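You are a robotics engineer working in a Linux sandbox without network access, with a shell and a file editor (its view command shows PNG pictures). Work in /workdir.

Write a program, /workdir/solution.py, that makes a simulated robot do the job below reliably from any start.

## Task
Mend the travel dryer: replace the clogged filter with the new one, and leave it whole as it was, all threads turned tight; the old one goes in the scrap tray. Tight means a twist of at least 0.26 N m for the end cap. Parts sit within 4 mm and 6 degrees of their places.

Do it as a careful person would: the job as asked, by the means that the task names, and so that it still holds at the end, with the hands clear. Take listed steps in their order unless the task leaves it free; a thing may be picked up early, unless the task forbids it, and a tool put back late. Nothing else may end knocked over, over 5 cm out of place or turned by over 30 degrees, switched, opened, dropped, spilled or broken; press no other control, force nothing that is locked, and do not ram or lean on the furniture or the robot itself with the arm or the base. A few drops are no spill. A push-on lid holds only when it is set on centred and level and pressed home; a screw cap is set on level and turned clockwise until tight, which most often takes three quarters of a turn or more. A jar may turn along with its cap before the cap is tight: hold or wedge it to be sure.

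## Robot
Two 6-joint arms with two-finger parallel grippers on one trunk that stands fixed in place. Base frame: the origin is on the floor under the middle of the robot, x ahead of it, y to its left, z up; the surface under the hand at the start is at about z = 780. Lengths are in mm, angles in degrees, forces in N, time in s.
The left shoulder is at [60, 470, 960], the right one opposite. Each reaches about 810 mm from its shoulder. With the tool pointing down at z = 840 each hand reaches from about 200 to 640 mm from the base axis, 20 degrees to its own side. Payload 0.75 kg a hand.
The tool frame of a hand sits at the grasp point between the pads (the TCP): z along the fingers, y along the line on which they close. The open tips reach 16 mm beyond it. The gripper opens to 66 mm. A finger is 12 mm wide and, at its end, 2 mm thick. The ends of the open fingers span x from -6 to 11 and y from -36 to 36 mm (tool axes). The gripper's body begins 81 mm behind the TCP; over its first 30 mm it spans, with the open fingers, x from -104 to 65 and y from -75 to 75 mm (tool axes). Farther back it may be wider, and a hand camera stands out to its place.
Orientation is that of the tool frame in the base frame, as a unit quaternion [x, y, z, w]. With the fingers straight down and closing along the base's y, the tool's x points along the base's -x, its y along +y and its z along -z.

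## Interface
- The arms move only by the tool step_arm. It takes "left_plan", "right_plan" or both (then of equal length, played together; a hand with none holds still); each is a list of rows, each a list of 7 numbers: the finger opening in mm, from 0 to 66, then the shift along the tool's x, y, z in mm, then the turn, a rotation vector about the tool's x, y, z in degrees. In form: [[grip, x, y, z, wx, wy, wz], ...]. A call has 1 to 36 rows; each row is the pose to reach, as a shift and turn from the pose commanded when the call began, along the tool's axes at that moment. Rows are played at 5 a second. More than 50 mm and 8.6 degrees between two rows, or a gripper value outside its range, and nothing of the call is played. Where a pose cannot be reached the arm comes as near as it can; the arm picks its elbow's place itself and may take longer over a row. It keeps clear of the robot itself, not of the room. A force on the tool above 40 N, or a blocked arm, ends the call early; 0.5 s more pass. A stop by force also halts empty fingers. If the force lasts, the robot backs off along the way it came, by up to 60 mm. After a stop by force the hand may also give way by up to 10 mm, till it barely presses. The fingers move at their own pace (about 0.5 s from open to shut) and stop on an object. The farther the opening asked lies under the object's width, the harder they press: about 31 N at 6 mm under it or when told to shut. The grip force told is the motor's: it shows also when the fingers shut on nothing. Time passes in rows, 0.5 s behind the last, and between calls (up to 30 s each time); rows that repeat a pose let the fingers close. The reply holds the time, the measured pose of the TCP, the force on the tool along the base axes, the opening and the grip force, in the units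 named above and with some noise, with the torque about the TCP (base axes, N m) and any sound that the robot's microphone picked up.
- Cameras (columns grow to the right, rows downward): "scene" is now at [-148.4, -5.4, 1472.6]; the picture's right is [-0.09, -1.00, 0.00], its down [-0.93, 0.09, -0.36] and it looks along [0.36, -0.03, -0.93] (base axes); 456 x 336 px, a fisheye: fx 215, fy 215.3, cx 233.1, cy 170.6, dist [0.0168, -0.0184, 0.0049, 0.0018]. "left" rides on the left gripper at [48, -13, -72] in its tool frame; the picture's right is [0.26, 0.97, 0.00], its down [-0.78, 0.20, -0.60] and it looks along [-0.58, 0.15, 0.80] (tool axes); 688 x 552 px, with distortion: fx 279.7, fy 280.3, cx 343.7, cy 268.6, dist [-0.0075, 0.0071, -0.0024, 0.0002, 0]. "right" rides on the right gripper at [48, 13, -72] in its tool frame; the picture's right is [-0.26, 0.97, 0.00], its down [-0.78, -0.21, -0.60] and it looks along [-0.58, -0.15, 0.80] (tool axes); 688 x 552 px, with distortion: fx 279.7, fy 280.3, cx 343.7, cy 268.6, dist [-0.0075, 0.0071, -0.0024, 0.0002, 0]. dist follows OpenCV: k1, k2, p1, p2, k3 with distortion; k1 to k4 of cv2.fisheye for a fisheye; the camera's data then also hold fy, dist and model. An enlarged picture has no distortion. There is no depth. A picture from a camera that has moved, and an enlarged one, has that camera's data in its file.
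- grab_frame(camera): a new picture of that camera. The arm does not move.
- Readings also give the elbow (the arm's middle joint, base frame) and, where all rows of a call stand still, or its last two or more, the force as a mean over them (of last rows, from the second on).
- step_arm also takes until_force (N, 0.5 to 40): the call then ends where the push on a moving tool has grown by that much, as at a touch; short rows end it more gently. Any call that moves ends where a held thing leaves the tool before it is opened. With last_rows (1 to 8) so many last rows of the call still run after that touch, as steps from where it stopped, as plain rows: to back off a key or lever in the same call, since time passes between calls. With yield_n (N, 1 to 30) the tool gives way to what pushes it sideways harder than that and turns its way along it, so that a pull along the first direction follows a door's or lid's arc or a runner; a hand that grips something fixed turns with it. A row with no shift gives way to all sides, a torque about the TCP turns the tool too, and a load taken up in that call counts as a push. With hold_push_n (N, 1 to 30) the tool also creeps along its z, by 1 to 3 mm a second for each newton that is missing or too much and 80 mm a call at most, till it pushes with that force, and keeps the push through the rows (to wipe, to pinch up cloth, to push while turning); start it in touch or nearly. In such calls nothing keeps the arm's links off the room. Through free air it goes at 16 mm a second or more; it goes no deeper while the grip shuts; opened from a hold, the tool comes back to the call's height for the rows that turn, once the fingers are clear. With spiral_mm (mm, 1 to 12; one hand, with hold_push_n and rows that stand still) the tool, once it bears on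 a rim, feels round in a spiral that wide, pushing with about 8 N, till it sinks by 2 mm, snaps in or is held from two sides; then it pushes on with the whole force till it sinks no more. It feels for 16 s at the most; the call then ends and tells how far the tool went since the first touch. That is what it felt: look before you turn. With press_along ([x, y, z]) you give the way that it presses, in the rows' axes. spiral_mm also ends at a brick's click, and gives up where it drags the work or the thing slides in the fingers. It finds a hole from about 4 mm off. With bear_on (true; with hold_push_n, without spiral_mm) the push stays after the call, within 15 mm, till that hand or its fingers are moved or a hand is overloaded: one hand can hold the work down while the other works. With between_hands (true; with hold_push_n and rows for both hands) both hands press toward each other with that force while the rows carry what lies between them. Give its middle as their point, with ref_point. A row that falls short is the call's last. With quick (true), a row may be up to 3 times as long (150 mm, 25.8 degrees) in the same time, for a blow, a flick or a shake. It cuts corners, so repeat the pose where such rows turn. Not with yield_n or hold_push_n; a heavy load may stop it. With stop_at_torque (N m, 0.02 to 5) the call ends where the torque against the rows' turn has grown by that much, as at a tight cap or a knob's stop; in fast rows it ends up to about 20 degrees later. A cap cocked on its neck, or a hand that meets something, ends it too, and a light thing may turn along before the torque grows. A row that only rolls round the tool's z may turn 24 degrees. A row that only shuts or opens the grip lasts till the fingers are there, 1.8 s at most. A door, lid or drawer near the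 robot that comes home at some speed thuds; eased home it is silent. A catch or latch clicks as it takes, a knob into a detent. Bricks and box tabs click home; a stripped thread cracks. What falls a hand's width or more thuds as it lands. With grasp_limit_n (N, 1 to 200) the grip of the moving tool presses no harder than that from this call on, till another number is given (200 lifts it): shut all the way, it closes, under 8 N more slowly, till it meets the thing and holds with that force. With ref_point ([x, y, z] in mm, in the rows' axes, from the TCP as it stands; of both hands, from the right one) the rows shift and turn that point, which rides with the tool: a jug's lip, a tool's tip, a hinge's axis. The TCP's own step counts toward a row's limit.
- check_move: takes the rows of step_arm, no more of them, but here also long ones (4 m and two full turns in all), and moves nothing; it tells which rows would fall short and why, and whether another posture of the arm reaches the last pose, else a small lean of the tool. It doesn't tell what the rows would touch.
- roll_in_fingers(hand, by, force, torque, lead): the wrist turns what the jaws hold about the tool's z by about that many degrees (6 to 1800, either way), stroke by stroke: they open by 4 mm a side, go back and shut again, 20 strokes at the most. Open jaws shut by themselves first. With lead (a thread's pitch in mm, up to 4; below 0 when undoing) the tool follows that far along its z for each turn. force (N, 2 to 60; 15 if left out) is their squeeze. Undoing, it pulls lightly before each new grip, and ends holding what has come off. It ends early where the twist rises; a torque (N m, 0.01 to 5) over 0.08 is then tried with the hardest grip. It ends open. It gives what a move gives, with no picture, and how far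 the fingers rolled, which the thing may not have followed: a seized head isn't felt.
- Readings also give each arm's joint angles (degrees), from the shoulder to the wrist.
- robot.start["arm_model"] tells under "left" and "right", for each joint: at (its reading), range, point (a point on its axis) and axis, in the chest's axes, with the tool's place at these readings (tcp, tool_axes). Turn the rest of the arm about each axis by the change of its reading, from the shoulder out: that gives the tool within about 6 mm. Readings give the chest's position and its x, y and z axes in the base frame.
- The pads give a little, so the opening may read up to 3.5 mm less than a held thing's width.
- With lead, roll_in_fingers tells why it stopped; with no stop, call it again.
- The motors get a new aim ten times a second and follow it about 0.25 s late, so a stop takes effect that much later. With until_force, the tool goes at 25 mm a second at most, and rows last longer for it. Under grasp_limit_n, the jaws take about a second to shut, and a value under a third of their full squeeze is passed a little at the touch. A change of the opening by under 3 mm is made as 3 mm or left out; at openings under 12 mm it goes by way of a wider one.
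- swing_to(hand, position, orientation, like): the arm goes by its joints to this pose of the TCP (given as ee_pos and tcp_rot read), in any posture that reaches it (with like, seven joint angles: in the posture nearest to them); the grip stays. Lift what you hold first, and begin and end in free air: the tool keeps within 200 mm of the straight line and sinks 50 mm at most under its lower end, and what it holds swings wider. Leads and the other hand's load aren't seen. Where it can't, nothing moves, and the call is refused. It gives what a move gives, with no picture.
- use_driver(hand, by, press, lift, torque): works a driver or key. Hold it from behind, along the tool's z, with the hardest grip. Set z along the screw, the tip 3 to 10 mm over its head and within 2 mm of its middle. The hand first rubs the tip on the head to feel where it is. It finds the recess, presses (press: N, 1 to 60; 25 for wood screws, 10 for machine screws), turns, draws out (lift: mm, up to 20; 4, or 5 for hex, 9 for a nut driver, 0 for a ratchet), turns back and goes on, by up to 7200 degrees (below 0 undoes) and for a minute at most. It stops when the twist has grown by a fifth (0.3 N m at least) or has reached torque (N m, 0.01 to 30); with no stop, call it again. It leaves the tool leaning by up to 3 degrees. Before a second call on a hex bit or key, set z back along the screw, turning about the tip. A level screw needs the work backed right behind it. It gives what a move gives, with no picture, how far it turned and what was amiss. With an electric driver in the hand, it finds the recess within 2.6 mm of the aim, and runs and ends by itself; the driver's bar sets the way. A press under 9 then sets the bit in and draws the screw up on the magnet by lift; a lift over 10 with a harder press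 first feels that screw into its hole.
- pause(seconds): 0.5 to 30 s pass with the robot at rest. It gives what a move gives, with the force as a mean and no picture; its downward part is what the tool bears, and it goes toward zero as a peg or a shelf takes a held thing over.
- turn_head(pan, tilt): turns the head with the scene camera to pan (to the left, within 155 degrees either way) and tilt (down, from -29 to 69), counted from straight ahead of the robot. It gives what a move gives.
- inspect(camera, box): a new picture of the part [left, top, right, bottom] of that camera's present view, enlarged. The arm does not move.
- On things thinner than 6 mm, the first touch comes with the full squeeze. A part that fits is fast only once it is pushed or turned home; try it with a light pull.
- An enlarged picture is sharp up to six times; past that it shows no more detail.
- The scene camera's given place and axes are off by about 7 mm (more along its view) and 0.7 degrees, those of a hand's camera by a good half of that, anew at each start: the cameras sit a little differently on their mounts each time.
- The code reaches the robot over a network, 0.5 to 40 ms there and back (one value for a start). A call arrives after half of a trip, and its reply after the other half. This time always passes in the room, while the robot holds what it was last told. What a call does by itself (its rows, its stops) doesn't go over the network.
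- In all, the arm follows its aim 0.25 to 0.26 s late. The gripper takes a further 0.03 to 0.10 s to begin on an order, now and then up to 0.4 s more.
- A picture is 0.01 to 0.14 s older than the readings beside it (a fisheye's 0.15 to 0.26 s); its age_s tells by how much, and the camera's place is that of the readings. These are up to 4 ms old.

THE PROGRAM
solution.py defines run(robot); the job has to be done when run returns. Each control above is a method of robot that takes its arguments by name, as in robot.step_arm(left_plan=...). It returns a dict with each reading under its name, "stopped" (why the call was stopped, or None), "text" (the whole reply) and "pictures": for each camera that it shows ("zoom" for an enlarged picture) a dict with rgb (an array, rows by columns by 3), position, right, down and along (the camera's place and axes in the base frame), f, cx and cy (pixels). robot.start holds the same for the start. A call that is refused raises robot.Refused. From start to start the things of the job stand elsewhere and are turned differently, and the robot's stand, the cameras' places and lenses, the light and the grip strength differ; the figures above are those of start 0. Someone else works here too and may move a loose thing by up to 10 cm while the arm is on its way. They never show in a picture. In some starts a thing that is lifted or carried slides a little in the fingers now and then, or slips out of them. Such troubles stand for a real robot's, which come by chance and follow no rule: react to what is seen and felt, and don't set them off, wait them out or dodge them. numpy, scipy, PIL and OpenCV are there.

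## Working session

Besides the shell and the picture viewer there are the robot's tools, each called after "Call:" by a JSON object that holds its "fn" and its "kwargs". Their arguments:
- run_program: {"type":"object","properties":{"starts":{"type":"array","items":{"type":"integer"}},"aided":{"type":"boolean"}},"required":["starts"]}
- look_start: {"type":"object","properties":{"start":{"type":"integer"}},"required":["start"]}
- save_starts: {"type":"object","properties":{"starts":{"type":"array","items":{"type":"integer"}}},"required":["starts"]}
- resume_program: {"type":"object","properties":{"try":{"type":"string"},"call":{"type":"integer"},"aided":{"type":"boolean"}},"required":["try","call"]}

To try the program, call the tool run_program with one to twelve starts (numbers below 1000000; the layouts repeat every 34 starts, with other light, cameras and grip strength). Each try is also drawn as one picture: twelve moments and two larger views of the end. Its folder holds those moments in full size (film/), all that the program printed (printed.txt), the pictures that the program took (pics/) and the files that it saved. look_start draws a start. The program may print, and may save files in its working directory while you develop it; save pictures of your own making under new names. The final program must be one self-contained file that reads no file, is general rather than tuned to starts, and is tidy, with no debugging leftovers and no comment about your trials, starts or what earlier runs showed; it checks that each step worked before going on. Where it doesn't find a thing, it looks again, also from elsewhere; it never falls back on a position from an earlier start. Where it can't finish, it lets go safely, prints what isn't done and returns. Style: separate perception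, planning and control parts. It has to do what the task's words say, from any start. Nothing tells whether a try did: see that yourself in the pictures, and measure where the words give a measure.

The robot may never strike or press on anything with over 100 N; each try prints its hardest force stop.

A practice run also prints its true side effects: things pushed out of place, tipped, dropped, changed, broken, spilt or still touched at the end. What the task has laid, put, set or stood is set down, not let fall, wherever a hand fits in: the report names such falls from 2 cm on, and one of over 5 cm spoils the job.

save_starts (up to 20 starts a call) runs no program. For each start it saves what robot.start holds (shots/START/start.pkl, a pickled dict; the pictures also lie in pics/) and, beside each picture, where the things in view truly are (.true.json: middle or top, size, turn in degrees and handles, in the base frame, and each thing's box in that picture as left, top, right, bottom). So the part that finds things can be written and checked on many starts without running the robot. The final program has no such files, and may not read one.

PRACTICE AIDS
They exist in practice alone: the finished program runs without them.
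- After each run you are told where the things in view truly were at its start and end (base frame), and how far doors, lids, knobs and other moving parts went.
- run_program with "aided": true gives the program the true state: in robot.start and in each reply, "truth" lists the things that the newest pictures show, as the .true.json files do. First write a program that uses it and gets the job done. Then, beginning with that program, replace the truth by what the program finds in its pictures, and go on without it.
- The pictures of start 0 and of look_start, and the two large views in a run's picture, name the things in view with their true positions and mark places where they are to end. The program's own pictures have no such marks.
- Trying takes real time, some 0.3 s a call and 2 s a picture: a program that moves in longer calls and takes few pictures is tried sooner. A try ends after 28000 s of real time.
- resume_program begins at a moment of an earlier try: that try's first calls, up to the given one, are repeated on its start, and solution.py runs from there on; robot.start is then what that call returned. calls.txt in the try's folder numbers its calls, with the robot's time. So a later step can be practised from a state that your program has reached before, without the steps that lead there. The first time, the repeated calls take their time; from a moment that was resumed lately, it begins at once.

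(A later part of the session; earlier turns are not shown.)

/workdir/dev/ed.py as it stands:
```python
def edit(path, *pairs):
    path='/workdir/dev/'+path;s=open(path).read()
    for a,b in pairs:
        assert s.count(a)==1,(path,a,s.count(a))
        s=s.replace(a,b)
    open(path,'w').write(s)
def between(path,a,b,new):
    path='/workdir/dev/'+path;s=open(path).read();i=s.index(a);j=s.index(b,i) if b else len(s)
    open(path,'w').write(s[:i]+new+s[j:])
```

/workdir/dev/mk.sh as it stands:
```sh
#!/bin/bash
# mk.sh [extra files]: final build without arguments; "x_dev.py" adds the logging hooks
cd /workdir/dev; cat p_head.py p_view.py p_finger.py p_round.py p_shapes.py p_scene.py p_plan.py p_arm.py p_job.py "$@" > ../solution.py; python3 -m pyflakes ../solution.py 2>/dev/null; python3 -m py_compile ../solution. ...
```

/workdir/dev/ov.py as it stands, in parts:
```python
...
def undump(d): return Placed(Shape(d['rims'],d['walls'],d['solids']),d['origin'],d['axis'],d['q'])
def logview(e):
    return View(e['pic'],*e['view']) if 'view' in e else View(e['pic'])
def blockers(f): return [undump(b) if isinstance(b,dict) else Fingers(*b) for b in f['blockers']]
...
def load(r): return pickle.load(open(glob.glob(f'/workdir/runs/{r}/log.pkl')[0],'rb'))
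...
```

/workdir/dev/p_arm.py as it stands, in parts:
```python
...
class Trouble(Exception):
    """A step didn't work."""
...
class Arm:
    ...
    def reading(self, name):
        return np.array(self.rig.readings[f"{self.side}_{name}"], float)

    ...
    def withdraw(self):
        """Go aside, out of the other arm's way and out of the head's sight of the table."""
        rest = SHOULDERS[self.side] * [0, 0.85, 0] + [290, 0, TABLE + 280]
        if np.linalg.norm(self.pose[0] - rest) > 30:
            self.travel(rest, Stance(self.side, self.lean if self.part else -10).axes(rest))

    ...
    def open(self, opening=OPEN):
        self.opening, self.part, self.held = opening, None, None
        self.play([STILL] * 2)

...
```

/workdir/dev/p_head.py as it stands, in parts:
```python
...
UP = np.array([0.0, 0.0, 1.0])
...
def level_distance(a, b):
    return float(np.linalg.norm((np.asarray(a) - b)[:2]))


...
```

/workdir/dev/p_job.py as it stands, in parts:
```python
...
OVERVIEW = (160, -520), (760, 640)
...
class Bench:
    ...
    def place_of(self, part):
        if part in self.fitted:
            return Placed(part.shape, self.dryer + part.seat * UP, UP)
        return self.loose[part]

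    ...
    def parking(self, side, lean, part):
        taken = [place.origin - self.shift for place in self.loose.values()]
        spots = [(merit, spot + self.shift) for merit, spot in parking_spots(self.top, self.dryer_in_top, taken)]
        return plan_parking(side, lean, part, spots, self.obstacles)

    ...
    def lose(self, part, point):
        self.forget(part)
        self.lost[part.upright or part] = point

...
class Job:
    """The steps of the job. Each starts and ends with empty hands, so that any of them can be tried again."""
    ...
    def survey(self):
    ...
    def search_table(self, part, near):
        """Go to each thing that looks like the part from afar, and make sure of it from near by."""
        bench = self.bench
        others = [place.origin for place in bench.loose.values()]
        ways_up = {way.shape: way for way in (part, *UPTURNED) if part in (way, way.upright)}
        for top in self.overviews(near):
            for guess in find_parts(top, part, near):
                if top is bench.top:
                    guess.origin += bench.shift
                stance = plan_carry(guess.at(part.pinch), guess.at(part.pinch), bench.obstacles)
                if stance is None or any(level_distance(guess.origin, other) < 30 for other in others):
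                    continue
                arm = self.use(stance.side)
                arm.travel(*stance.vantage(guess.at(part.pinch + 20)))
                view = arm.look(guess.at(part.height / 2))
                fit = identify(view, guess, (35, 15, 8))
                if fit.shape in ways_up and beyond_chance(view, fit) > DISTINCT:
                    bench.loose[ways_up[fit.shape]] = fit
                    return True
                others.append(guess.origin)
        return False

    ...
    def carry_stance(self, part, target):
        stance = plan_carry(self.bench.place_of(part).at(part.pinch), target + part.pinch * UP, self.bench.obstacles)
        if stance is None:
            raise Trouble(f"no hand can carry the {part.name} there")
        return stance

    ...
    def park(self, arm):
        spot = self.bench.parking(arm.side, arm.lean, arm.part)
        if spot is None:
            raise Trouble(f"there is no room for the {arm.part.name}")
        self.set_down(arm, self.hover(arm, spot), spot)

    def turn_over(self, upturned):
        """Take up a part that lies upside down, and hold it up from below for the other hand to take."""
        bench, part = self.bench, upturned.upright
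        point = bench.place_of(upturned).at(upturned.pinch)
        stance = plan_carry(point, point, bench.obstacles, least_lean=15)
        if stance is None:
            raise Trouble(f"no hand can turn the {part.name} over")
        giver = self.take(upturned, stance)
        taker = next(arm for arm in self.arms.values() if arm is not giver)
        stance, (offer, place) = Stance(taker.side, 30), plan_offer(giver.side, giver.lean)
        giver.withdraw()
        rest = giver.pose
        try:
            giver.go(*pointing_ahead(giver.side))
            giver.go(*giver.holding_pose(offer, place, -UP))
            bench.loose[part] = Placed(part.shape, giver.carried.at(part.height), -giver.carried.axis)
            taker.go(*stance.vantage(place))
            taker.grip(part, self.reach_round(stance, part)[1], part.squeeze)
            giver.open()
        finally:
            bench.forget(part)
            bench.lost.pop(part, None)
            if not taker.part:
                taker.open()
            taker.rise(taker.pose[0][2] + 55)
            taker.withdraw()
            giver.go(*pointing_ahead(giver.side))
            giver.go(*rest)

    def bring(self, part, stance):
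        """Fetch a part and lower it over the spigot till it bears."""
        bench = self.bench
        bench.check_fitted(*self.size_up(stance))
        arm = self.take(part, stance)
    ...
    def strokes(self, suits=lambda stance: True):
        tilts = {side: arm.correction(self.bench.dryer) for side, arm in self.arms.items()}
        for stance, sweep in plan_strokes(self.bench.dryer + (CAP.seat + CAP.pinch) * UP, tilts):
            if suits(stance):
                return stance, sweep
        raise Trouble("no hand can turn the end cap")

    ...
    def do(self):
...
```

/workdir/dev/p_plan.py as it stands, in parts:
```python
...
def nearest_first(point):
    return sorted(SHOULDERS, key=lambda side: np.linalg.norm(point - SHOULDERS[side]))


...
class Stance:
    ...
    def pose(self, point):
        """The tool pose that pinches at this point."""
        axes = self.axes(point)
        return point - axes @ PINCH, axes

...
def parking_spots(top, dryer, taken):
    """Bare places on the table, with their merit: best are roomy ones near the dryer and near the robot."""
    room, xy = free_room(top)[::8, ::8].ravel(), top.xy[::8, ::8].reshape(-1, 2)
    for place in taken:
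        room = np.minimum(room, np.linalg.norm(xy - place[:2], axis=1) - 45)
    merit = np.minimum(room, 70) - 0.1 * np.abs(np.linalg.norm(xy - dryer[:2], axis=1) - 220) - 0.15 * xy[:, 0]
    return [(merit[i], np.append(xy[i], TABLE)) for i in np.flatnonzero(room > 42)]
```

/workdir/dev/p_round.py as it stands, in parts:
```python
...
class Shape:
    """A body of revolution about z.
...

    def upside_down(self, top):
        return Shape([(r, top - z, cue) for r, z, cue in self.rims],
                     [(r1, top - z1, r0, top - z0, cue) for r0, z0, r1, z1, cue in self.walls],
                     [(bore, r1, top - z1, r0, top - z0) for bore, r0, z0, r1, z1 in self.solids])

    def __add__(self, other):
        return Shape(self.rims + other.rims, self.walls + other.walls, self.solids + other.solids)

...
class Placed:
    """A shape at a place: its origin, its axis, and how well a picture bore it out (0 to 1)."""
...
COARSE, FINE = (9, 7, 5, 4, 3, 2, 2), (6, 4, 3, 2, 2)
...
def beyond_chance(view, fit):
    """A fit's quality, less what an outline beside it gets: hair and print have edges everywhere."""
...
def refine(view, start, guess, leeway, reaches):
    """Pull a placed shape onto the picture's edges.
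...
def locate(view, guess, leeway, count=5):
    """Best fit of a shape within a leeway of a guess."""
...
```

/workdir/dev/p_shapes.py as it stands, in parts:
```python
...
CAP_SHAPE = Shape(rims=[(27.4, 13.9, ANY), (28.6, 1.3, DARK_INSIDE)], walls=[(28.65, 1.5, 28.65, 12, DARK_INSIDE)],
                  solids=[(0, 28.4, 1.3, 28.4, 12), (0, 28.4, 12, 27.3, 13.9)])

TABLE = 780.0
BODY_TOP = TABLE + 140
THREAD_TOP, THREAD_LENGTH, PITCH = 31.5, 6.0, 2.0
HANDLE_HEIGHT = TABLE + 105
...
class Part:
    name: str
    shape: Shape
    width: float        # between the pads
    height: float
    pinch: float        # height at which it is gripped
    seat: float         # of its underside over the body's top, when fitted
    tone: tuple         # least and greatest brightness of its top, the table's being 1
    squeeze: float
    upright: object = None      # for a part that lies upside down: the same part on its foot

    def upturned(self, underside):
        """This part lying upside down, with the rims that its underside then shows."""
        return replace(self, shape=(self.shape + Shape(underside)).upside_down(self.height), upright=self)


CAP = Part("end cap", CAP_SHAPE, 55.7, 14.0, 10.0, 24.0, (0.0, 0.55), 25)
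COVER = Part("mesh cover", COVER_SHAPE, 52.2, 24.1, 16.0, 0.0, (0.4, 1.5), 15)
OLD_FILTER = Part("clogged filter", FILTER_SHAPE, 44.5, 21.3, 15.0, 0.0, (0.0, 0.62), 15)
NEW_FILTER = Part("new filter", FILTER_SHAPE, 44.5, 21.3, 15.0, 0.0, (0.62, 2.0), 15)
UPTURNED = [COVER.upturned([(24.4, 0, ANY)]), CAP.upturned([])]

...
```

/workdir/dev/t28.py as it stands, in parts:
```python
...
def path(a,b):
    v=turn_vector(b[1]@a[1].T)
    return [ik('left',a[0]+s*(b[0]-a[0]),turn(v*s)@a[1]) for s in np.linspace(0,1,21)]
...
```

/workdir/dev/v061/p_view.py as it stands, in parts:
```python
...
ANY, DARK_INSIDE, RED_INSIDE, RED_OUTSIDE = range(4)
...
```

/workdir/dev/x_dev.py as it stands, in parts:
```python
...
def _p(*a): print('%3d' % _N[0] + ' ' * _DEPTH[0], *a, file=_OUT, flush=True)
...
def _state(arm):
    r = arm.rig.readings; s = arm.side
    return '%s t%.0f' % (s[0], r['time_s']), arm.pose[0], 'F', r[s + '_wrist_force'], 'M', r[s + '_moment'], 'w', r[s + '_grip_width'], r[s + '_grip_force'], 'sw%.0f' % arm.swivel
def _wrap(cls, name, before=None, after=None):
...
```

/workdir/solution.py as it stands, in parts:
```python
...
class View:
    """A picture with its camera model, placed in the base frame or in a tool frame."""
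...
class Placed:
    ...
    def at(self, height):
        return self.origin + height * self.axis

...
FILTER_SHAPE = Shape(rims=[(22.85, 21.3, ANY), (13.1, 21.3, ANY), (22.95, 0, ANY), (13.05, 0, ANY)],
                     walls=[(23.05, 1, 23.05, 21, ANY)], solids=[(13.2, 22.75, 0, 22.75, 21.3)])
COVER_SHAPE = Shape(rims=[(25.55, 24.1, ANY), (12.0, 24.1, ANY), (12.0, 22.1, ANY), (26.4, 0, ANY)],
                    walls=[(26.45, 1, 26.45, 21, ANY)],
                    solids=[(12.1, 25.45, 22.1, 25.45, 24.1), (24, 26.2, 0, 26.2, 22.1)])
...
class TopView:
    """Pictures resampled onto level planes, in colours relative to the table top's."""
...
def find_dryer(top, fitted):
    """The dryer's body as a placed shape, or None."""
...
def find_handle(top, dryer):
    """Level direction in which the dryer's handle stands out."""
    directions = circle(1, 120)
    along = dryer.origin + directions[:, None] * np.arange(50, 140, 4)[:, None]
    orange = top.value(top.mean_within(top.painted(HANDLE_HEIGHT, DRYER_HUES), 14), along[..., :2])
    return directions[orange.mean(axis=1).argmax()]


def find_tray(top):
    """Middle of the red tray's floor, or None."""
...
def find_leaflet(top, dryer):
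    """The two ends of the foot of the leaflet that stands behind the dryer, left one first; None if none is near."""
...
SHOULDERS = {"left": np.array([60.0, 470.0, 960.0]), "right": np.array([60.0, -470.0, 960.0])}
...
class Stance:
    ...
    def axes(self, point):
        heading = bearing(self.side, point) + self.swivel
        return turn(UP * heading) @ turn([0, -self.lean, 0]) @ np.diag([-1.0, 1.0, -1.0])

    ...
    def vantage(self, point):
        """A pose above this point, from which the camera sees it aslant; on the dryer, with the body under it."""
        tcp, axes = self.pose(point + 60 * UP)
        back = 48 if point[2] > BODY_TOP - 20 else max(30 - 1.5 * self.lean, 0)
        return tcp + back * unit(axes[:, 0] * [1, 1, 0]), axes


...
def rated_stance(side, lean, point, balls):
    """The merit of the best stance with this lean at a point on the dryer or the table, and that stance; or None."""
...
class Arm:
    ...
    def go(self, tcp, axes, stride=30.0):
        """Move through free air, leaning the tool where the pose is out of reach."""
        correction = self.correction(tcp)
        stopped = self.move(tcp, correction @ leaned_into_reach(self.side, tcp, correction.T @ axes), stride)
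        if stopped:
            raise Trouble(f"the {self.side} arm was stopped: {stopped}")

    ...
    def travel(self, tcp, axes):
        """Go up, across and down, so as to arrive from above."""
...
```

View /tmp/v.png

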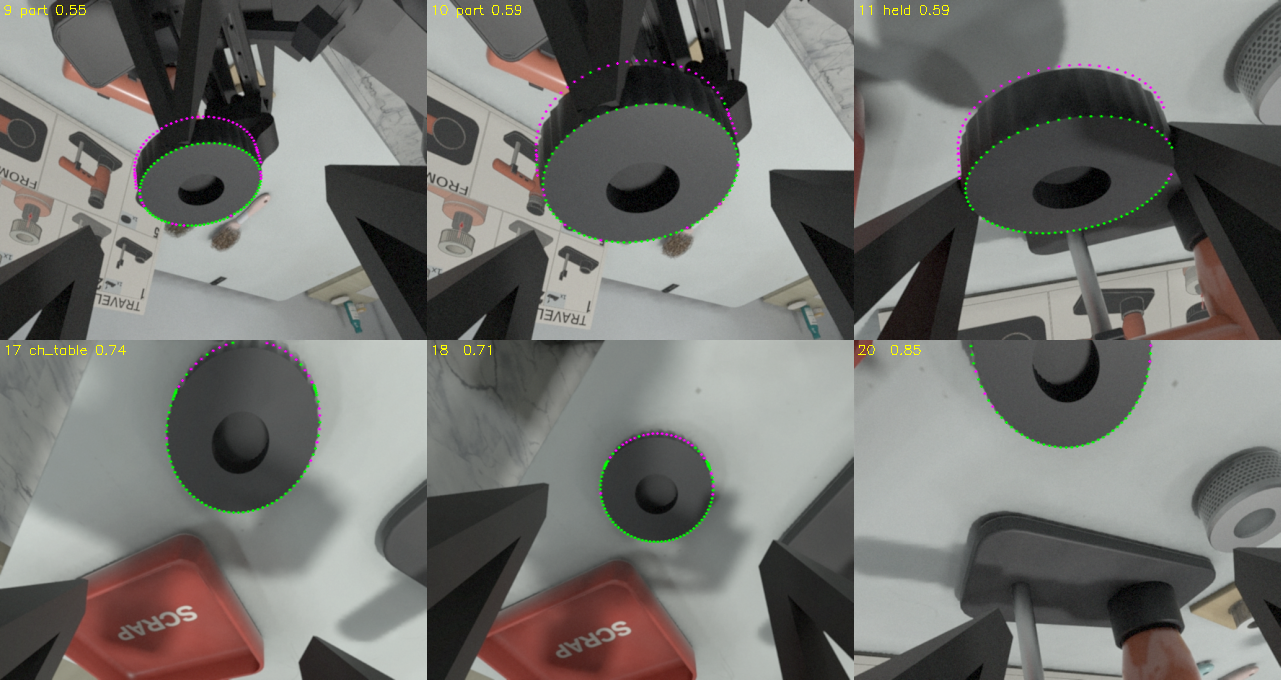

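```bash
cd /workdir; cat > dev/t29.py <<'E'
import sys; sys.argv=sys.argv[:1]
exec(open('/workdir/dev/ov.py').read())
L=load('068_start322')
def shape(R,rh,rb,zb): return Shape([(R,14,ANY),(rh,14,ANY),(rb,zb,DARK_INSIDE)],[(28.65,2,28.65,12.5,DARK_INSIDE)],[(rh+.1,R-.1,12.7,R-.1,14),(0,min(28.4,rb-.1),zb,28.4,12.7)])
def score(*p):
    qs=[]
    for k in (9,10,11,12,17,18,19,20):
        e=L[k];v=logview(e);f=e['fits'][0];v.blockers=blockers(f);g=undump(f['fit'])
        s=Placed(shape(*p),g.origin,g.axis);qs.append(refine(v,s,s,(10,10,10),COARSE).quality)
    return np.array(qs)
p=[28.,10.6,28.5,2.]
for it in range(2):
  for i,vals in enumerate(([27.4,27.7,28,28.3,28.6],[10,10.3,10.6,10.9,11.2],[27.6,28,28.3,28.6],[0,1,1.5,2,2.5,3])):
    r=[score(*(p[:i]+[x]+p[i+1:])).mean() for x in vals];p[i]=vals[int(np.argmax(r))];print(i,np.array(r),p)
print(score(*p))
E
python3 dev/t29.py
```

```text
0 [0.69 0.71 0.67 0.61 0.55] [27.7, 10.6, 28.5, 2.0]
1 [0.54 0.58 0.71 0.73 0.59] [27.7, 10.9, 28.5, 2.0]
2 [0.7  0.71 0.72 0.73] [27.7, 10.9, 28.6, 2.0]
3 [0.69 0.7  0.71 0.73 0.73 0.72] [27.7, 10.9, 28.6, 2.5]
0 [0.62 0.73 0.76 0.72 0.63] [28, 10.9, 28.6, 2.5]
1 [0.54 0.56 0.66 0.76 0.63] [28, 10.9, 28.6, 2.5]
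2 [0.75 0.75 0.76 0.76] [28, 10.9, 28.6, 2.5]
3 [0.74 0.75 0.78 0.77 0.76 0.76] [28, 10.9, 28.6, 1.5]
[0.76 0.73 0.86 0.7  0.77 0.78 0.75 0.88]
```

```bash
cd /workdir/dev; cat > /tmp/e1.py <<'E'
exec(open('ed.py').read())
between('p_round.py',"    def upside_down(","    def __add__(","")
between('p_shapes.py',"    upright: object = None","\n\nCAP = Part",'''    upright: object = None      # for a part that lies upside down: the same part on its foot
''')
edit('p_shapes.py',("UPTURNED = [COVER.upturned([(24.4, 0, ANY)]), CAP.upturned([])]","UPTURNED = [replace(COVER, shape=UPTURNED_COVER, upright=COVER), replace(CAP, shape=UPTURNED_CAP, upright=CAP)]"),
("""
TABLE = 780.0
""","""UPTURNED_COVER = Shape(rims=[(26.4, 24.1, ANY), (24.4, 24.1, ANY), (12.0, 2, ANY), (12.0, 0, ANY), (25.55, 0, ANY)],
                       walls=[(26.45, 3, 26.45, 23, ANY)],
                       solids=[(12.1, 25.45, 0, 25.45, 2), (24.5, 26.2, 2, 26.2, 24.1)])
UPTURNED_CAP = Shape(rims=[(28.0, 14, ANY), (10.9, 14, ANY), (28.6, 1.5, DARK_INSIDE)], walls=CAP_SHAPE.walls,
                     solids=[(0, 28.4, 1.5, 28.4, 12.7), (0, 28.4, 12.7, 27.9, 14)])

TABLE = 780.0
"""))
E
python3 /tmp/e1.py; cat > t30.py <<'E'
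import sys; part=int(sys.argv[1]); sys.argv=sys.argv[:1]
exec(open('/workdir/dev/ov.py').read())
from multiprocessing import Pool
cv2.setNumThreads(1)
def one(d):
    out=[]
    try: L=pickle.load(open(d,'rb'))
    except Exception: return out
    for k,e in enumerate(L):
        for f in e['fits']:
            if f['who'] not in ('search_table','see_part','_run') or f['fit']['q']<.3 or f['fit']['origin'][2]>800: continue
            if f['who']=='see_part' and f['args'][0][0]<30: continue
            name=('end cap','mesh cover')[part];t=e['truth'].get(name)
            if not t or level_distance(t['centre'],f['fit']['origin'])>20: continue
            v=logview(e);v.blockers=blockers(f);P=(CAP,COVER)[part];U=UPTURNED[1-part]
            g=Placed(P.shape,f['guess']['origin'],UP);a=locate(v,g,(35,15,8));b=locate(v,Placed(U.shape,a.origin,UP),(8,15,8))
            out.append((d.split('/')[-2],k,f['who'],t.get('tilt'),round(a.quality,2),round(b.quality,2),round(beyond_chance(v,b),2)))
    return out
R=sum(Pool(8).map(one,sorted(glob.glob('/workdir/runs/0[3-6]*/log.pkl'))),[])
up=sorted((r for r in R if (r[3] or 0)<90),key=lambda r:r[4]-r[5]);print(len(up),np.percentile([r[4]-r[5] for r in up],[0,5,25,50,100]))
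for r in up[:6]+[r for r in R if (r[3] or 0)>90][:14]: print(r)
E
nproc; time python3 t30.py 0; time python3 t30.py 1
```

```text
2
96 [0.12 0.15 0.16 0.18 0.29]
('034_start29', 64, 'see_part', 0, 0.67, 0.55, np.float64(0.45))
('061_start315', 21, 'search_table', 0, 0.64, 0.52, np.float64(0.44))
('037_start17', 111, 'see_part', 0, 0.62, 0.49, np.float64(0.43))
('037_start4', 30, 'search_table', 0, 0.69, 0.55, np.float64(0.45))
('034_start25', 47, 'see_part', 0, 0.71, 0.56, np.float64(0.53))
('039_start144', 46, 'see_part', 0, 0.71, 0.56, np.float64(0.5))
('068_start322', 17, 'search_table', 180, 0.56, 0.77, np.float64(0.72))
('068_start322', 18, '_run', 180, 0.62, 0.78, np.float64(0.73))
('068_start322', 19, '_run', 180, 0.53, 0.75, np.float64(0.68))
('068_start322', 20, '_run', 180, 0.85, 0.88, np.float64(0.84))
103 [0.24 0.34 0.39 0.42 0.55]
('030_start3', 52, 'search_table', 0, 0.51, 0.27, np.float64(0.12))
('038_start102', 59, 'see_part', 0, 0.75, 0.45, np.float64(0.3))
('036_start11', 33, 'search_table', 0, 0.61, 0.3, np.float64(0.2))
('060_start303', 50, 'see_part', 0, 0.63, 0.31, np.float64(0.19))
('060_start305', 47, 'see_part', 0, 0.7, 0.37, np.float64(0.23))
('032_start25', 41, 'see_part', 0, 0.59, 0.25, np.float64(0.17))
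('060_start300', 26, 'search_table', 180, 0.53, 0.73, np.float64(0.53))
('060_start300', 54, 'search_table', 180, 0.55, 0.75, np.float64(0.55))
('060_start300', 81, 'search_table', 180, 0.56, 0.73, np.float64(0.51))
('060_start300', 108, 'search_table', 180, 0.54, 0.72, np.float64(0.51))
('060_start300', 138, 'search_table', 180, 0.52, 0.73, np.float64(0.53))
('060_start300', 167, 'search_table', 180, 0.54, 0.74, np.float64(0.52))
('060_start300', 193, 'search_table', 180, 0.54, 0.73, np.float64(0.52))
('060_start300', 202, 'search_table', 180, 0.23, 0.76, np.float64(0.52))
('060_start300', 220, 'search_table', 180, 0.5, 0.73, np.float64(0.53))
('060_start300', 247, 'search_table', 180, 0.55, 0.72, np.float64(0.51))
('060_start300', 274, 'search_table', 180, 0.54, 0.73, np.float64(0.53))
('060_start300', 304, 'search_table', 180, 0.55, 0.73, np.float64(0.51))
('061_start322', 25, 'search_table', 180, 0.48, 0.65, np.float64(0.47))
('061_start322', 46, 'see_part', 180, 0.43, 0.56, np.float64(0.4))
real	0m32.326s
user	0m57.110s
sys	0m4.171s

real	0m56.189s
user	1m39.319s
sys	0m2.964s
```

```bash
cd /workdir/dev; cat > t31.py <<'E'
import sys; sys.argv=sys.argv[:1]
exec(open('/workdir/dev/ov.py').read())
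from multiprocessing import Pool
cv2.setNumThreads(1)
N={'end cap':CAP,'mesh cover':COVER,'new filter':NEW_FILTER,'clogged filter':OLD_FILTER}
def one(d):
    out=[]
    try: L=pickle.load(open(d,'rb'))
    except Exception: return out
    for k,e in enumerate(L):
        for f in e['fits']:
            if f['who'] not in ('search_table','see_part') or f['fit']['q']<.3 or f['fit']['origin'][2]>800: continue
            hit=[n for n in N if n in e['truth'] and level_distance(e['truth'][n]['centre'],f['fit']['origin'])<20 and (e['truth'][n].get('tilt') or 0)<90]
            if not hit: continue
            P=N[hit[0]];v=logview(e);v.blockers=blockers(f);lee=f['args'][0]
            a=locate(v,Placed(P.shape,f['guess']['origin'],UP),lee)
            riv=[(round(locate(v,Placed(R.shape,a.origin,UP),(8,*lee[1:])).quality,2),R.name+'^'*bool(R.upright)) for R in (NEW_FILTER,COVER,CAP,*UPTURNED) if R.shape is not P.shape]
            out.append((round(a.quality-max(riv)[0],2),d.split('/')[-2],k,f['who'],lee[0],P.name,round(a.quality,2),max(riv)))
    return out
R=sorted(sum(Pool(2).map(one,sorted(glob.glob('/workdir/runs/04[01]*/log.pkl')+glob.glob('/workdir/runs/039*/log.pkl')+glob.glob('/workdir/runs/06[01]*/log.pkl'))),[]))
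for n in N:
    r=[x for x in R if x[5]==n];print(n,len(r),np.percentile([x[0] for x in r],[0,5,50]))
    for x in r[:4]: print('   ',x)
E
time python3 t31.py
```

```text
end cap 134 [0.1  0.13 0.2 ]
    (0.1, '061_start318', 18, 'see_part', 10, 'end cap', 0.67, (0.57, 'end cap^'))
    (0.11, '060_start302', 17, 'see_part', 10, 'end cap', 0.65, (0.54, 'end cap^'))
    (0.11, '060_start312', 18, 'see_part', 10, 'end cap', 0.65, (0.54, 'end cap^'))
    (0.12, '061_start315', 21, 'search_table', 35, 'end cap', 0.64, (0.52, 'end cap^'))
mesh cover 138 [0.06 0.12 0.21]
    (0.06, '060_start303', 51, 'see_part', 7, 'mesh cover', 0.75, (0.69, 'end cap'))
    (0.08, '061_start320', 44, 'see_part', 7, 'mesh cover', 0.81, (0.73, 'end cap'))
    (0.09, '060_start303', 29, 'see_part', 10, 'mesh cover', 0.69, (0.6, 'end cap'))
    (0.11, '039_start139', 29, 'see_part', 10, 'mesh cover', 0.72, (0.61, 'end cap'))
new filter 149 [-0.56  0.37  0.48]
    (-0.56, '060_start300', 142, 'search_table', 35, 'new filter', 0.14, (0.7, 'end cap'))
    (-0.56, '060_start300', 308, 'search_table', 35, 'new filter', 0.14, (0.7, 'end cap'))
    (-0.49, '060_start300', 85, 'search_table', 35, 'new filter', 0.21, (0.7, 'end cap'))
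    (-0.38, '060_start300', 113, 'search_table', 35, 'new filter', 0.3, (0.68, 'end cap'))
clogged filter 45 [0.42 0.45 0.5 ]
    (0.42, '061_start318', 29, 'see_part', 10, 'clogged filter', 0.82, (0.4, 'end cap'))
    (0.45, '039_start146', 32, 'see_part', 10, 'clogged filter', 0.89, (0.44, 'end cap'))
    (0.45, '041_start180', 33, 'see_part', 10, 'clogged filter', 0.88, (0.43, 'end cap^'))
    (0.46, '061_start325', 34, 'see_part', 10, 'clogged filter', 0.83, (0.37, 'mesh cover'))
real	5m3.710s
user	9m29.077s
sys	0m3.736s
```

```bash
cd /workdir/dev; cat > /tmp/e1.py <<'E'
exec(open('ed.py').read())
edit('p_job.py',("""            giver.go(*rest)
""","""            giver.go(*rest)
        self.park(taker)
        # Have it found anew, to see which way up it stands now.
        bench.lose(part, bench.place_of(part).origin)
        self.survey()
"""),("""                arm.travel(*stance.vantage(guess.at(part.pinch + 20)))
""","""                tcp, axes = stance.vantage(guess.at(part.pinch))
                arm.travel(tcp - 20 * axes[:, 2], axes)
"""))
E
python3 /tmp/e1.py; ./mk.sh; cat > t32.py <<'E'
import sys,glob,pickle,time,os; sys.path.insert(0,'/workdir')
from solution import *
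D=pickle.load(open('/tmp/layouts.pkl','rb'))
class R: start={}
for n in sorted(D):
    if n%2!=int(sys.argv[1]): continue
    pics,T=D[n];job=Job(R);b=job.bench
    b.top=TopView([View(p) for p in pics],*OVERVIEW);dr=find_dryer(b.top,b.fitted);b.dryer_in_top=dr.origin;b.dryer=np.array([*T['end cap']['centre'][:2],920.])
    b.handle=find_handle(b.top,dr);b.tray_in_top=find_tray(b.top);b.leaflet_in_top=find_leaflet(b.top,dr.origin)
    b.loose[NEW_FILTER]=Placed(FILTER_SHAPE,np.array(T['new filter']['centre'])-11*UP,UP);out=[]
    for side in SHOULDERS:
        p=b.parking(side,31,CAP)
        if p is None: out.append(side+' NONE');continue
        b.fitted=[];b.loose[COVER]=Placed(COVER_SHAPE,p,UP)
        try: s=job.carry_stance(COVER,b.dryer);a='%s%d'%(s.side[0],s.lean)
        except Trouble: a='FAIL'
        try: s,_=job.strokes(lambda s:rated_stance(s.side,s.lean,p+10*UP,b.obstacles));c='%s%d'%(s.side[0],s.lean)
        except Trouble: c='FAIL'
        del b.loose[COVER];out.append('%s(%d,%d) %s %s'%(side[0],p[0],p[1],a,c))
    print(n,*out,end=' | ',flush=True)
E
ls /tmp/layouts.pkl; python3 t32.py 0 > /tmp/a0 & python3 t32.py 1 > /tmp/a1; wait; cat /tmp/a0 /tmp/a1
```

```text
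/tmp/layouts.pkl
0 l(305,267) l20 l12 r(481,-292) r20 r0 | 2 l(304,350) l5 l0 r(464,-193) r20 r25 | 4 l(333,269) l15 l12 r(301,-194) r20 r16 | 6 l(375,462) l20 l0 r(535,-49) l35 l35 | 8 l(315,425) l20 l0 r(299,153) l25 l0 | 10 l(378,329) l15 l12 r(346,-102) r30 l16 | 12 l(399,466) l15 l0 r(351,-45) l20 l12 | 14 l(314,-104) r20 l12 r(314,-104) r20 l12 | 16 l(303,-58) l20 l0 r(303,-58) l20 l0 | 18 l(313,391) l5 l0 r(441,-168) r40 FAIL | 20 l(332,262) l15 l12 r(492,-281) r20 r0 | 22 l(315,277) l20 l12 r(459,101) l20 l12 | 24 l(369,388) l20 l12 r(561,-171) r40 FAIL | 26 l(363,302) l15 l0 r(507,-129) r20 r12 | 28 l(421,298) l20 l0 r(453,-101) r25 l30 | 30 l(374,414) l20 l0 r(358,-17) l20 l0 | 32 l(313,412) l20 l0 r(473,-195) r35 r40 | 1 l(323,317) l10 l12 r(307,-82) r25 l12 | 3 l(324,-159) r20 r16 r(324,-159) r20 r16 | 5 l(326,453) l5 l0 r(310,21) l35 l0 | 7 l(368,408) l20 l0 r(304,-7) l20 l0 | 9 l(428,413) l15 l0 r(604,-98) FAIL FAIL | 11 l(301,265) l20 l16 r(477,-278) r20 r0 | 13 l(320,328) l10 l0 r(464,-263) r20 r20 | 15 l(308,404) l20 l0 r(468,-139) r40 FAIL | 17 l(328,369) l10 l0 r(456,-158) r20 r25 | 19 l(316,332) l10 l12 r(300,108) l20 l12 | 21 l(325,259) l15 l12 r(453,-284) r20 r0 | 23 l(305,321) l10 l0 r(417,-222) r20 r20 | 25 l(329,263) l15 l12 r(457,-296) r20 r0 | 27 l(319,460) l20 l0 r(511,-19) l25 l25 | 29 l(316,428) l20 l0 r(428,-99) r35 l25 | 31 l(310,105) l20 l12 r(310,105) l20 l12 | 33 l(425,307) l20 l0 r(473,-156) r30 r35 | 
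```

```bash
cd /workdir/dev; cat > /tmp/e1.py <<'E'
exec(open('ed.py').read())
edit('p_plan.py',('''    """Bare places on the table, with their merit: best are roomy ones near the dryer and near the robot."""
''','''    """Bare places on the table, with their merit.

    Best are roomy ones near the dryer and the robot, within reach of the hand that is nearest to the dryer.
    """
'''),("""    return [(merit[i], np.append""","""    merit -= np.maximum(np.linalg.norm(xy - SHOULDERS[nearest_first(dryer)[0]][:2], axis=1) - 660, 0)
    return [(merit[i], np.append"""))
E
python3 /tmp/e1.py; ./mk.sh; python3 t32.py 0 > /tmp/a0 & python3 t32.py 1 > /tmp/a1; wait; cat /tmp/a0 /tmp/a1 | sed 's/l([0-9,-]*) [lr][0-9]* [lr][0-9]* //g'
```

```text
0 r(481,-292) r20 r0 | 2 r(496,-1) l20 l16 | 4 r(301,-162) r30 r16 | 6 r(503,-33) l25 l25 | 8 r(299,153) l25 l0 | 10 r(346,-102) r30 l16 | 12 r(351,-45) l20 l12 | 14 r(314,-104) r20 l12 | 16 r(303,-58) l20 l0 | 18 r(297,39) l25 l0 | 20 r(492,-281) r20 r0 | 22 r(443,53) l20 l12 | 24 r(529,-27) r40 FAIL | 26 r(507,-129) r20 r12 | 28 r(469,42) l20 l12 | 30 r(358,-17) l20 l0 | 32 r(281,-3) l0 l0 | 1 r(307,-82) r25 l12 | 3 r(324,-159) r20 r16 | 5 r(310,21) l35 l0 | 7 r(304,-7) l20 l0 | 9 r(588,-82) FAIL FAIL | 11 r(477,-278) r20 r0 | 13 r(448,-199) r30 r20 | 15 r(452,-75) r40 FAIL | 17 r(488,-30) r20 l20 | 19 r(300,108) l20 l12 | 21 r(453,-284) r20 r0 | 23 r(449,-126) r20 r20 | 25 r(457,-296) r20 r0 | 27 r(303,60) l30 l0 | 29 r(412,-83) r35 l30 | 31 r(310,105) l20 l12 | 33 r(457,-92) r35 r35 | 
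```

```bash
cd /workdir/dev; cat > /tmp/e1.py <<'E'
exec(open('ed.py').read())
edit('p_plan.py',('''    """Bare places on the table, with their merit.

    Best are roomy ones near the dryer and the robot, within reach of the hand that is nearest to the dryer.
    """
''','''    """Bare places on the table, with their merit: best are roomy ones near the dryer and near the robot."""
'''),("""    merit -= np.maximum(np.linalg.norm(xy - SHOULDERS[nearest_first(dryer)[0]][:2], axis=1) - 660, 0)
""",""))
E
python3 /tmp/e1.py; cat > y17.py <<'E'

_wrap(Arm, 'go', None, lambda s, n, a, r: _p('go', 'err', s.pose[0] - a[0], s.reading('joint angles'), *_state(s)) if _inspect.stack()[2].function == 'turn_over' else None)
def _run(robot):
    job = Job(robot); b = job.bench
    b.fitted = [OLD_FILTER]; job.screwed = 0.0
    T = {t['name']: t for t in robot.start['truth'] if 'centre' in t}
    b.lost = {p: np.array([*T[p.name]['centre'][:2], 780.]) + [30, 20, 0] if p.name in T else None for p in (COVER, CAP, NEW_FILTER)}
    job.do()
E
./mk.sh x_dev.py y17.py; tail -2 ../runs/068_start322/calls.txt
```

```text
290 421.2 s step_arm
291 421.2 s inspect
```

Call:
{"fn": "resume_program", "kwargs": {"try": "068_start322", "call": 291, "aided": true}}

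```text
start 322: the program ran to its end; ended at 1024 s after 424 calls; force stops 0; side effects: none; picture: runs/069_start322/film.png
truly, at the start (base frame, mm): dryer stand middle [416.0, 32.0, 838.0], turned -80.0 degrees; cordless travel dryer middle [420.0, 12.0, 872.0], turned -80.0 degrees; new filter middle [373.0, 201.0, 799.0], turned -95.0 degrees; mesh cover middle [409.0, 71.0, 932.0], turned -80.0 degrees; end cap middle [409.0, 71.0, 952.0], turned -80.0 degrees; scrap tray top [344.0, -196.0, 784.0], turned -111.0 degrees; filter board middle [373.0, 201.0, 784.0], turned -95.0 degrees; scrap tray middle [344.0, -196.0, 793.0], turned -111.0 degrees; dryer leaflet middle [676.0, 25.0, 913.0], turned -94.0 degrees
truly, at the end (base frame, mm): dryer stand middle [416.0, 32.0, 838.0], turned -80.0 degrees; cordless travel dryer middle [420.0, 12.0, 872.0], turned -80.0 degrees; mesh cover middle [410.0, 70.0, 932.0], turned 153.0 degrees; end cap middle [410.0, 71.0, 952.0], turned 12.0 degrees; clogged filter middle [339.0, -198.0, 795.0], turned -121.0 degrees; scrap tray top [344.0, -196.0, 784.0], turned -111.0 degrees; scrap tray middle [344.0, -196.0, 793.0], turned -111.0 degrees; filter board middle [373.0, 201.0, 784.0], turned -95.0 degrees; tail comb middle [295.0, -570.0, 759.0], turned -82.0 degrees
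truly, parts that move: sideboard right door turns from 0 (shut) to 88 (open) degrees: 0 at the start, 0 to 0 on the way, 0 at the end; sideboard top drawer slides from 0 (shut) to 400 (open) mm: 0 at the start, 0 to 0 on the way, 0 at the end
Trouble: the end cap doesn't go on.
Trouble: the end cap isn't where it was.
The dryer is mended.
```

Call:
{"fn": "resume_program", "kwargs": {"try": "060_start300", "call": 125, "aided": true}}

```text
start 300: the program ran to its end; ended at 685 s after 350 calls; force stops 0; side effects: none; picture: runs/070_start300/film.png
truly, at the start (base frame, mm): dryer stand middle [293.0, 76.0, 838.0], turned -88.0 degrees; cordless travel dryer middle [294.0, 55.0, 872.0], turned -88.0 degrees; new filter middle [292.0, 281.0, 799.0], turned -83.0 degrees; mesh cover middle [292.0, 116.0, 932.0], turned -88.0 degrees; end cap middle [292.0, 116.0, 952.0], turned -88.0 degrees; scrap tray top [313.0, -133.0, 784.0], turned -68.0 degrees; filter board middle [292.0, 281.0, 784.0], turned -83.0 degrees; tail comb middle [245.0, -520.0, 759.0], turned -82.0 degrees
truly, at the end (base frame, mm): dryer stand middle [293.0, 75.0, 838.0], turned -88.0 degrees; cordless travel dryer middle [294.0, 55.0, 872.0], turned -89.0 degrees; new filter middle [292.0, 116.0, 931.0], turned -99.0 degrees; mesh cover middle [292.0, 115.0, 932.0], turned 106.0 degrees; end cap middle [293.0, 116.0, 952.0], turned -93.0 degrees; clogged filter middle [311.0, -135.0, 795.0], turned -79.0 degrees; scrap tray top [309.0, -132.0, 784.0], turned -67.0 degrees; filter board middle [292.0, 281.0, 784.0], turned -83.0 degrees; tail comb middle [245.0, -520.0, 759.0], turned -82.0 degrees; scrap tray middle [309.0, -132.0, 793.0], turned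 -67.0 degrees; hairbrush middle [574.0, 390.0, 796.0], turned 1.0 degrees; hairbrush middle [563.0, 536.0, 796.0], turned 9.0 degrees; hair clump middle [646.0, 392.0, 814.0]; sideboard top drawer middle [392.0, 502.0, 640.0], slid to 0.0 (shut 0.0, open 400.0); hair clump middle [635.0, 548.0, 816.0]
truly, parts that move: sideboard top drawer slides from 0 (shut) to 400 (open) mm: 0 at the start, 0 to 0 on the way, 0 at the end
The dryer is mended.
```

```bash
cd /workdir; python3 dev/sum.py '069_*' '070_*'; grep -n "bring end cap" runs/069_start322/dev.txt; awk '/> bring end cap/{c++} c==1' runs/069_start322/dev.txt | cut -c1-200 | head -62
```

```text
069_start322 r40/30 l0/155 l0/155 on: (0.3,0.1) (2.3,-0.1) (0.2,29.1) Mz 0.5 F9@417 q: sear0.67 part0.01 held0.65 size0.44 on0.63 drye0.41 cap0.66 off?  tt 1
      293 RAISED bring Trouble("the end cap doesn't go on") cap[412,75,960]/-9/2 cov[410,71,932]/155/0 old[339,-198,795]/-121/0 new[409,70,931]/-119/0 dry[420,11,872]/-80/0
      328 RAISED take Trouble("the end cap isn't where it was") cap[303,19,788]/-39/0 cov[410,71,932]/155/0 old[339,-198,795]/-121/0 new[409,70,931]/-119/0 dry[420,11,872]/-80/0
070_start300 l0/155 on: (0.3,-0.1) (1.1,-0.3) (0.1,30.9) Mz 0.47 F9@232 q: sear0.60 part0.64 held0.53 size0.58 on0.65 drye0.41 cap0.67 off?  tt 1
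159:256  > bring end cap Stance(side='right', lean=40, swivel=-30)
203:314  > bring end cap Stance(side='left', lean=0, swivel=-60)
223:340  > bring end cap Stance(side='left', lean=0, swivel=-45)
256  > bring end cap Stance(side='right', lean=40, swivel=-30)
260   #48 sizeup_dryer q0.44 [407.7  71.1 916.1] d [-2.3  0.8 -3.9] tilt [-0.  0.] tool [ 24.    2.9 113.5] [-0.  40.3]
260   tilt [ 4.2 -1.2  0. ]
260   #48 see_on q0.64 [407.9  73.3 915.5] d [ 0.2  2.2 -0.6] tilt [-0.3 -0.1] tool [ 23.    3.9 115.2] [ 0.2 40.5]
260   > take end cap Stance(side='right', lean=40, swivel=-30)
263    #49 see_part q0.72 [ 512.2 -230.2  780.7] d [2.2 5.8 2.1] tilt [-0.3  0.6] tool [50.6  4.2 67.6] [ 1.  41.4]
267    creep True err [-0.4  0.6  0.4] 0.5 r t783 [ 506.1 -229.4  822. ] F [-2.8, -1.9, 1.0] M [-0.08, 0.01, -0.07] w 65.9 0.1 sw-31
268    #50 see_part q0.67 [ 512.6 -229.6  780.9] d [0.4 0.6 0.2] tilt [-0.1  0.6] tool [21.2  0.2 35.8] [-0.1 40.3]
274    creep True err [-0.2  0.4  0.8] 0.1 r t788 [ 506.8 -229.   801.9] F [0.6, 0.5, 1.8] M [-0.05, 0.01, -0.08] w 65.9 0.1 sw-30
275    grip 25.0 r t790 [ 507.1 -229.1  801.6] F [1.3, -0.3, 5.4] M [0.13, -0.14, 0.01] w 55.6 22.6 sw-30 cap[510,-230,788]/-76/0 cov[
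275    > lift right
278     #51 see_held q0.73 [ 513.8 -230.2  817.6] d [ 1.2 -0.3  0.3] tilt [-0.1 -0.2] tool [ 8.1 -0.3 19.9] [ 0.4 40.1]
278    < lift  cap[511,-230,825]/-76/1 cov[409,73,932]/157/0 old[339,-198,795]/-121/0 new[409,72,931]/-120/0 dry[420,11,872]/-80/0
278   < take right 
282    #52 see_held q0.74 [ 408.3   75.6 1003.9] d [ 0.8  2.1 -2. ] tilt [1.8 1.1] tool [ 7.7  0.2 22.9] [-1.9 39.9]
282    #52 see_dryer q0.65 [410.4  70.1 916.5] d [ 2.6 -1.   0.4] tilt [-0.1  0.1] tool [67.5 -4.7 86.6] [ 0.2 41. ]
282   over [ 5.8 87.4] cap[408,76,1016]/-14/2 cov[4
286   creep True err [0.6 0.1 0.3] 0.1 r t802 [405.8  63.1 986.4] F [1.2, 0.7, 1.6] M [-0.07, 0.09, 0.0] w 55.6 23.0 sw0
287    #53 see_held q0.74 [411.   70.2 963.9] d [ 0.  0. -0.] tilt [-0.1  0. ] tool [ 7.7  0.2 22.9] [-1.9 40. ]
287    #53 see_dryer q0.41 [410.5  72.1 915.6] d [ 0.1  1.9 -0.6] tilt [-0. -0.] tool [37.6  3.1 60.8] [-1.9 39.9]
287   over [ 2.  48.3] cap[410,71,976]/-14/0 cov[40
291   creep True err [-0.3 -0.6 -2.4] 0.1 r t807 [405.   64.4 969.8] F [0.5, 1.2, 1.8] M [-0.09, 0.06, -0.01] w 55.6 22.1 sw-0
292    ! stopped in row 5 (right hand): the force on the tool changed by as much as was asked; the commanded pose now lies on the row's line, as far along as the tool got
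292   touch_down 25.0 4.0 r t808 [405.3  64.6 969.5] F [-2.2, -2.4, 0.0] M [0.09, -0.01, -0.02] w 55.6 22.0 sw-0 
293    #54 see_held q0.76 [411.8  73.4 948.1] d [1.3 1.7 1.1] tilt [-1.  -1.8] tool [ 5.3  0.  23.4] [ 0.3 39.8]
293    #54 see_dryer q0.42 [409.5  69.7 916.1] d [-1.  -2.4 -0.1] tilt [-0.  0.] tool [29.3  0.9 45.1] [-1.9 40. ]
293   over [ 4.4 32. ] cap[412,75,960]/-9/2 cov[410
293   RAISED bring Trouble("the end cap doesn't go on") cap[412,75,960]/-9/2 cov[410,71,932]/155/0 old[339,-198,795]/-121/0 new[409,70,931]/-119/0 dry[420,11,872]/-80/0
296 creep True err [0.6 0.2 3. ] 0.6 r t812 [405.9  64.8 978. ] F [-3.4, -5.6, -1.1] M [0.11, 0.02, 0.0] w 55.4 22.7 sw-0
296 > survey
304 < survey  cap[299,-396,1050]/-49/0 cov[410,71,932]/155/0 old[339,-198,795]/-121/0 new[409,70,931]/-119/0 dry[420,11,872]/-80/0
304 > park right
304  > hover right [313.9 -54.2 780. ]
307   #59 see_held q0.75 [317.9 -48.9 825.7] d [ 0.  -0.1  0. ] tilt [ 0.8 -0.4] tool [ 5.4 -0.1 23.3] [ 0.3 39.8]
307  < hover Stance(side='right', lean=39.82862142129806, swivel=-30) 
307  > set_down right Stance(side='right', lean=39.82862142129806, swivel=-30) [313.9 -54.2 780. ]
309    ! stopped in row 10 (right hand): the force on the tool changed by as much as was asked; the commanded pose now lies on the row's line, as far along as the tool got
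310    ! stopped in row 4 (right hand): the force on the tool changed by as much as was asked; the commanded pose now lies on the row's line, as far along as the tool got
310   touch_down 50.0 4.0 r t833 [305.6 -59.1 802.2] F [0.7, 1.4, 3.3] M [0.1, -0.05, 0.01] w 55.4 22.1 sw-30 
314   #60 see_part q0.67 [314.5 -55.1 780.3] d [-0.7 -1.1 -0.6] tilt [-0.6  0.4] tool [27.5  3.4 58.7] [-0.3 39.1]
314  < set_down  cap[312,-54,788]/-38/0 cov[410,71,932]/155/0 old[339,-198,795]/-121/0 new[409,70,931]/-119/0 dry[420,11,872]/-80/0
314 > screw_on
314  > strokes
314  < strokes (Stance(side='left', lean=0, swivel=0.0), 155) 
```

```bash
cd /workdir/dev; cat > /tmp/e1.py <<'E'
exec(open('ed.py').read())
edit('p_job.py',("""        giver.withdraw()
        rest = giver.pose
""","""        self.survey()
        rest = giver.pose
"""))
E
python3 /tmp/e1.py; grep -A1 "> turn_over" ../runs/069*/dev.txt ../runs/070*/dev.txt | grep take;  grep -A24 "> turn_over" ../runs/070*/dev.txt | cut -c1-170 | grep -v creep
cat > y19.py <<'E'

_wrap(Arm, 'go', None, lambda s, n, a, r: _p('go', 'err', s.pose[0] - a[0], s.reading('joint angles'), *_state(s)) if _inspect.stack()[2].function == 'turn_over' else None)
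_pc = plan_carry; _k = [0]
def plan_carry(source, target, balls, least_lean=0):
    if least_lean and _k[0] == 0: return rated_stance('right', 25, source, balls)[1]
    return _pc(source, target, balls, least_lean)
_rr = Job.reach_round
def _reach(self, stance, part):
    r = _rr(self, stance, part)
    if r[1].origin[2] > 1100:
        _k[0] += 1
        if _k[0] == 1: _k[0] = 0 if len(_k) == 1 else 1; _k.append(0)
        if len(_k) == 2: raise Trouble('injected')
    return r
Job.reach_round = _reach
def _run(robot):
    job = Job(robot); b = job.bench
    b.fitted = [OLD_FILTER]; job.screwed = 0.0
    T = {t['name']: t for t in robot.start['truth'] if 'centre' in t}
    b.lost = {p: np.array([*T[p.name]['centre'][:2], 780.]) + [30, 20, 0] if p.name in T else None for p in (COVER, CAP, NEW_FILTER)}
    job.do()
E
./mk.sh x_dev.py y19.py
```

```text
../runs/069_start322/dev.txt- 26  > take end cap Stance(side='left', lean=20, swivel=0)
../runs/070_start300/dev.txt- 20  > take mesh cover Stance(side='left', lean=25, swivel=15)
 20 > turn_over mesh cover
 20  > take mesh cover Stance(side='left', lean=25, swivel=15)
 24   #9 see_part q0.71 [511.3 233.8 778.6] d [2.  2.4 0.5] tilt [-1.8  1.9] tool [36.5  2.4 82.1] [ 2.1 26.8]
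 30   #10 see_part q0.64 [512.7 236.  779.1] d [1.4 2.2 0.5] tilt [-1.4  1.6] tool [13.1  1.  44.6] [ 1.9 25.5]
 37   grip 15.0 l t236 [509.8 238.4 802.5] F [-1.5, 0.3, 3.5] M [-0.15, -0.04, -0.04] w 52.6 13.2 sw15 cap[310,420,788]/-37/0 cov[5
 37   > lift left
 40    #11 see_held q0.53 [513.4 237.7 812.9] d [ 1.9  0.5 -0.8] tilt [-0.5  1.2] tool [ 5.7  0.9 24.1] [ 0.5 26. ]
 40   < lift  cap[310,420,788]/-37/0 cov[512,229,827]/-153/179 old[292,115,931]/-87/0 new[292,281,799]/-83/0 dry[294,54,872]/-88/0
 40  < take left 
 44  go err [-3.6  0.4 -3.2] [  67.1    4.6    0.   104.1 -103.4   54.5   22.1] l t247 [ 396.4   80.3 1156.8] F [-2.0, 2.8, -1.8] M [-0.08, 0.0, 0.09] w 52.6 13.1 sw-117
 45  go err [ 1.5 -2.7 -0.7] [  76.5   47.8    0.    66.3 -160.7   96.8  -46.4] l t251 [ 262.   -89.4 1175.1] F [-1.5, 4.1, 0.7] M [-0.12, 0.02, 0.01] w 52.6 13.0 sw-135
 46  go err [-0.5  0.8 -3.2] [62.1 -3.8  0.  58.  -0.5 96.7  0.3] r t254 [ 239.6 -135.4 1264.6] F [-1.3, -2.9, -4.3] M [0.08, 0.02, -0.01] w 66.0 0.1 sw-0
 49  #12 see_part q0.79 [ 252.9 -119.4 1164.5] d [-13.6 -26.7 -10.7] tilt [-3.5 -1. ] tool [30.3  0.4 89.2] [ 2.8 32.2]
 52  #13 see_part q0.77 [ 255.4 -120.1 1161.9] d [ 2.5 -0.7 -2.6] tilt [-3.5 -1.2] tool [ -4.8  -3.8 100.6] [ 2.9 32.7]
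 57  #14 see_part q0.76 [ 252.9 -116.8 1165.3] d [-2.5  3.4  3.4] tilt [-3.7 -1.2] tool [19.   3.8 41. ] [ 2.9 32.3]
 64  grip 15.0 r t270 [ 250.5 -119.8 1188. ] F [1.6, 2.7, 3.8] M [-0.15, 0.0, -0.01] w 52.6 15.9 sw-0 cap[310,420,788]/-37/0 cov[2
 69  go err [ 0.4 -2.9 -5.5] [  66.6    5.5    0.   103.5 -104.1   53.9   23. ] l t280 [ 400.4   77.  1154.5] F [2.2, -4.0, -0.4] M [-0.02, -0.11, 0.06] w 66.0 0.0 sw-112
 70  go err [1.1 3.9 2.8] [ 12.5 -40.3   0.  127.6   4.   66.9  -5.2] l t283 [ 289.8  405.8 1062.1] F [1.5, -0.9, -0.2] M [0.02, -0.1, 0.01] w 66.0 0.0 sw-2
 70  > park right
 70   > hover right [416. -72. 780.]
 73    #15 see_held q0.85 [419.6 -65.5 823.9] d [ 0.4  1.  -1.3] tilt [1.4 1.1] tool [ 8.  -0.3 23.2] [ 1.3 32.5]
```

Call:
{"fn": "resume_program", "kwargs": {"try": "061_start322", "call": 133, "aided": true}}

```text
start 322: the program ran to its end; ended at 766 s after 411 calls; force stops 0; side effects: none; picture: runs/071_start322/film.png
truly, at the start (base frame, mm): dryer stand middle [416.0, 32.0, 838.0], turned -80.0 degrees; cordless travel dryer middle [420.0, 12.0, 872.0], turned -80.0 degrees; new filter middle [373.0, 201.0, 799.0], turned -95.0 degrees; mesh cover middle [409.0, 71.0, 932.0], turned -80.0 degrees; end cap middle [409.0, 71.0, 952.0], turned -80.0 degrees; scrap tray top [344.0, -196.0, 784.0], turned -111.0 degrees; filter board middle [373.0, 201.0, 784.0], turned -95.0 degrees; scrap tray middle [344.0, -196.0, 793.0], turned -111.0 degrees; dryer leaflet middle [676.0, 25.0, 913.0], turned -94.0 degrees
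truly, at the end (base frame, mm): dryer stand middle [416.0, 32.0, 838.0], turned -80.0 degrees; cordless travel dryer middle [420.0, 12.0, 872.0], turned -80.0 degrees; mesh cover middle [409.0, 71.0, 932.0], turned -43.0 degrees; end cap middle [410.0, 71.0, 952.0], turned -79.0 degrees; clogged filter middle [341.0, -197.0, 795.0], turned -126.0 degrees; scrap tray top [344.0, -196.0, 784.0], turned -111.0 degrees; scrap tray middle [344.0, -196.0, 793.0], turned -111.0 degrees; filter board middle [373.0, 201.0, 784.0], turned -95.0 degrees; tail comb middle [295.0, -570.0, 759.0], turned -82.0 degrees; sideboard top drawer middle [442.0, 452.0, 640.0], slid to 0.0 (shut 0.0, open 400.0)
truly, parts that move: sideboard top drawer slides from 0 (shut) to 400 (open) mm: 0 at the start, 0 to 0 on the way, 0 at the end; sideboard right door turns from 0 (shut) to 88 (open) degrees: 0 at the start, 0 to 0 on the way, 0 at the end; sideboard middle drawer slides from 0 (shut) to 400 (open) mm: 0 at the start, 0 to 0 on the way, 0 at the end
Trouble: injected.
The dryer is mended.
```

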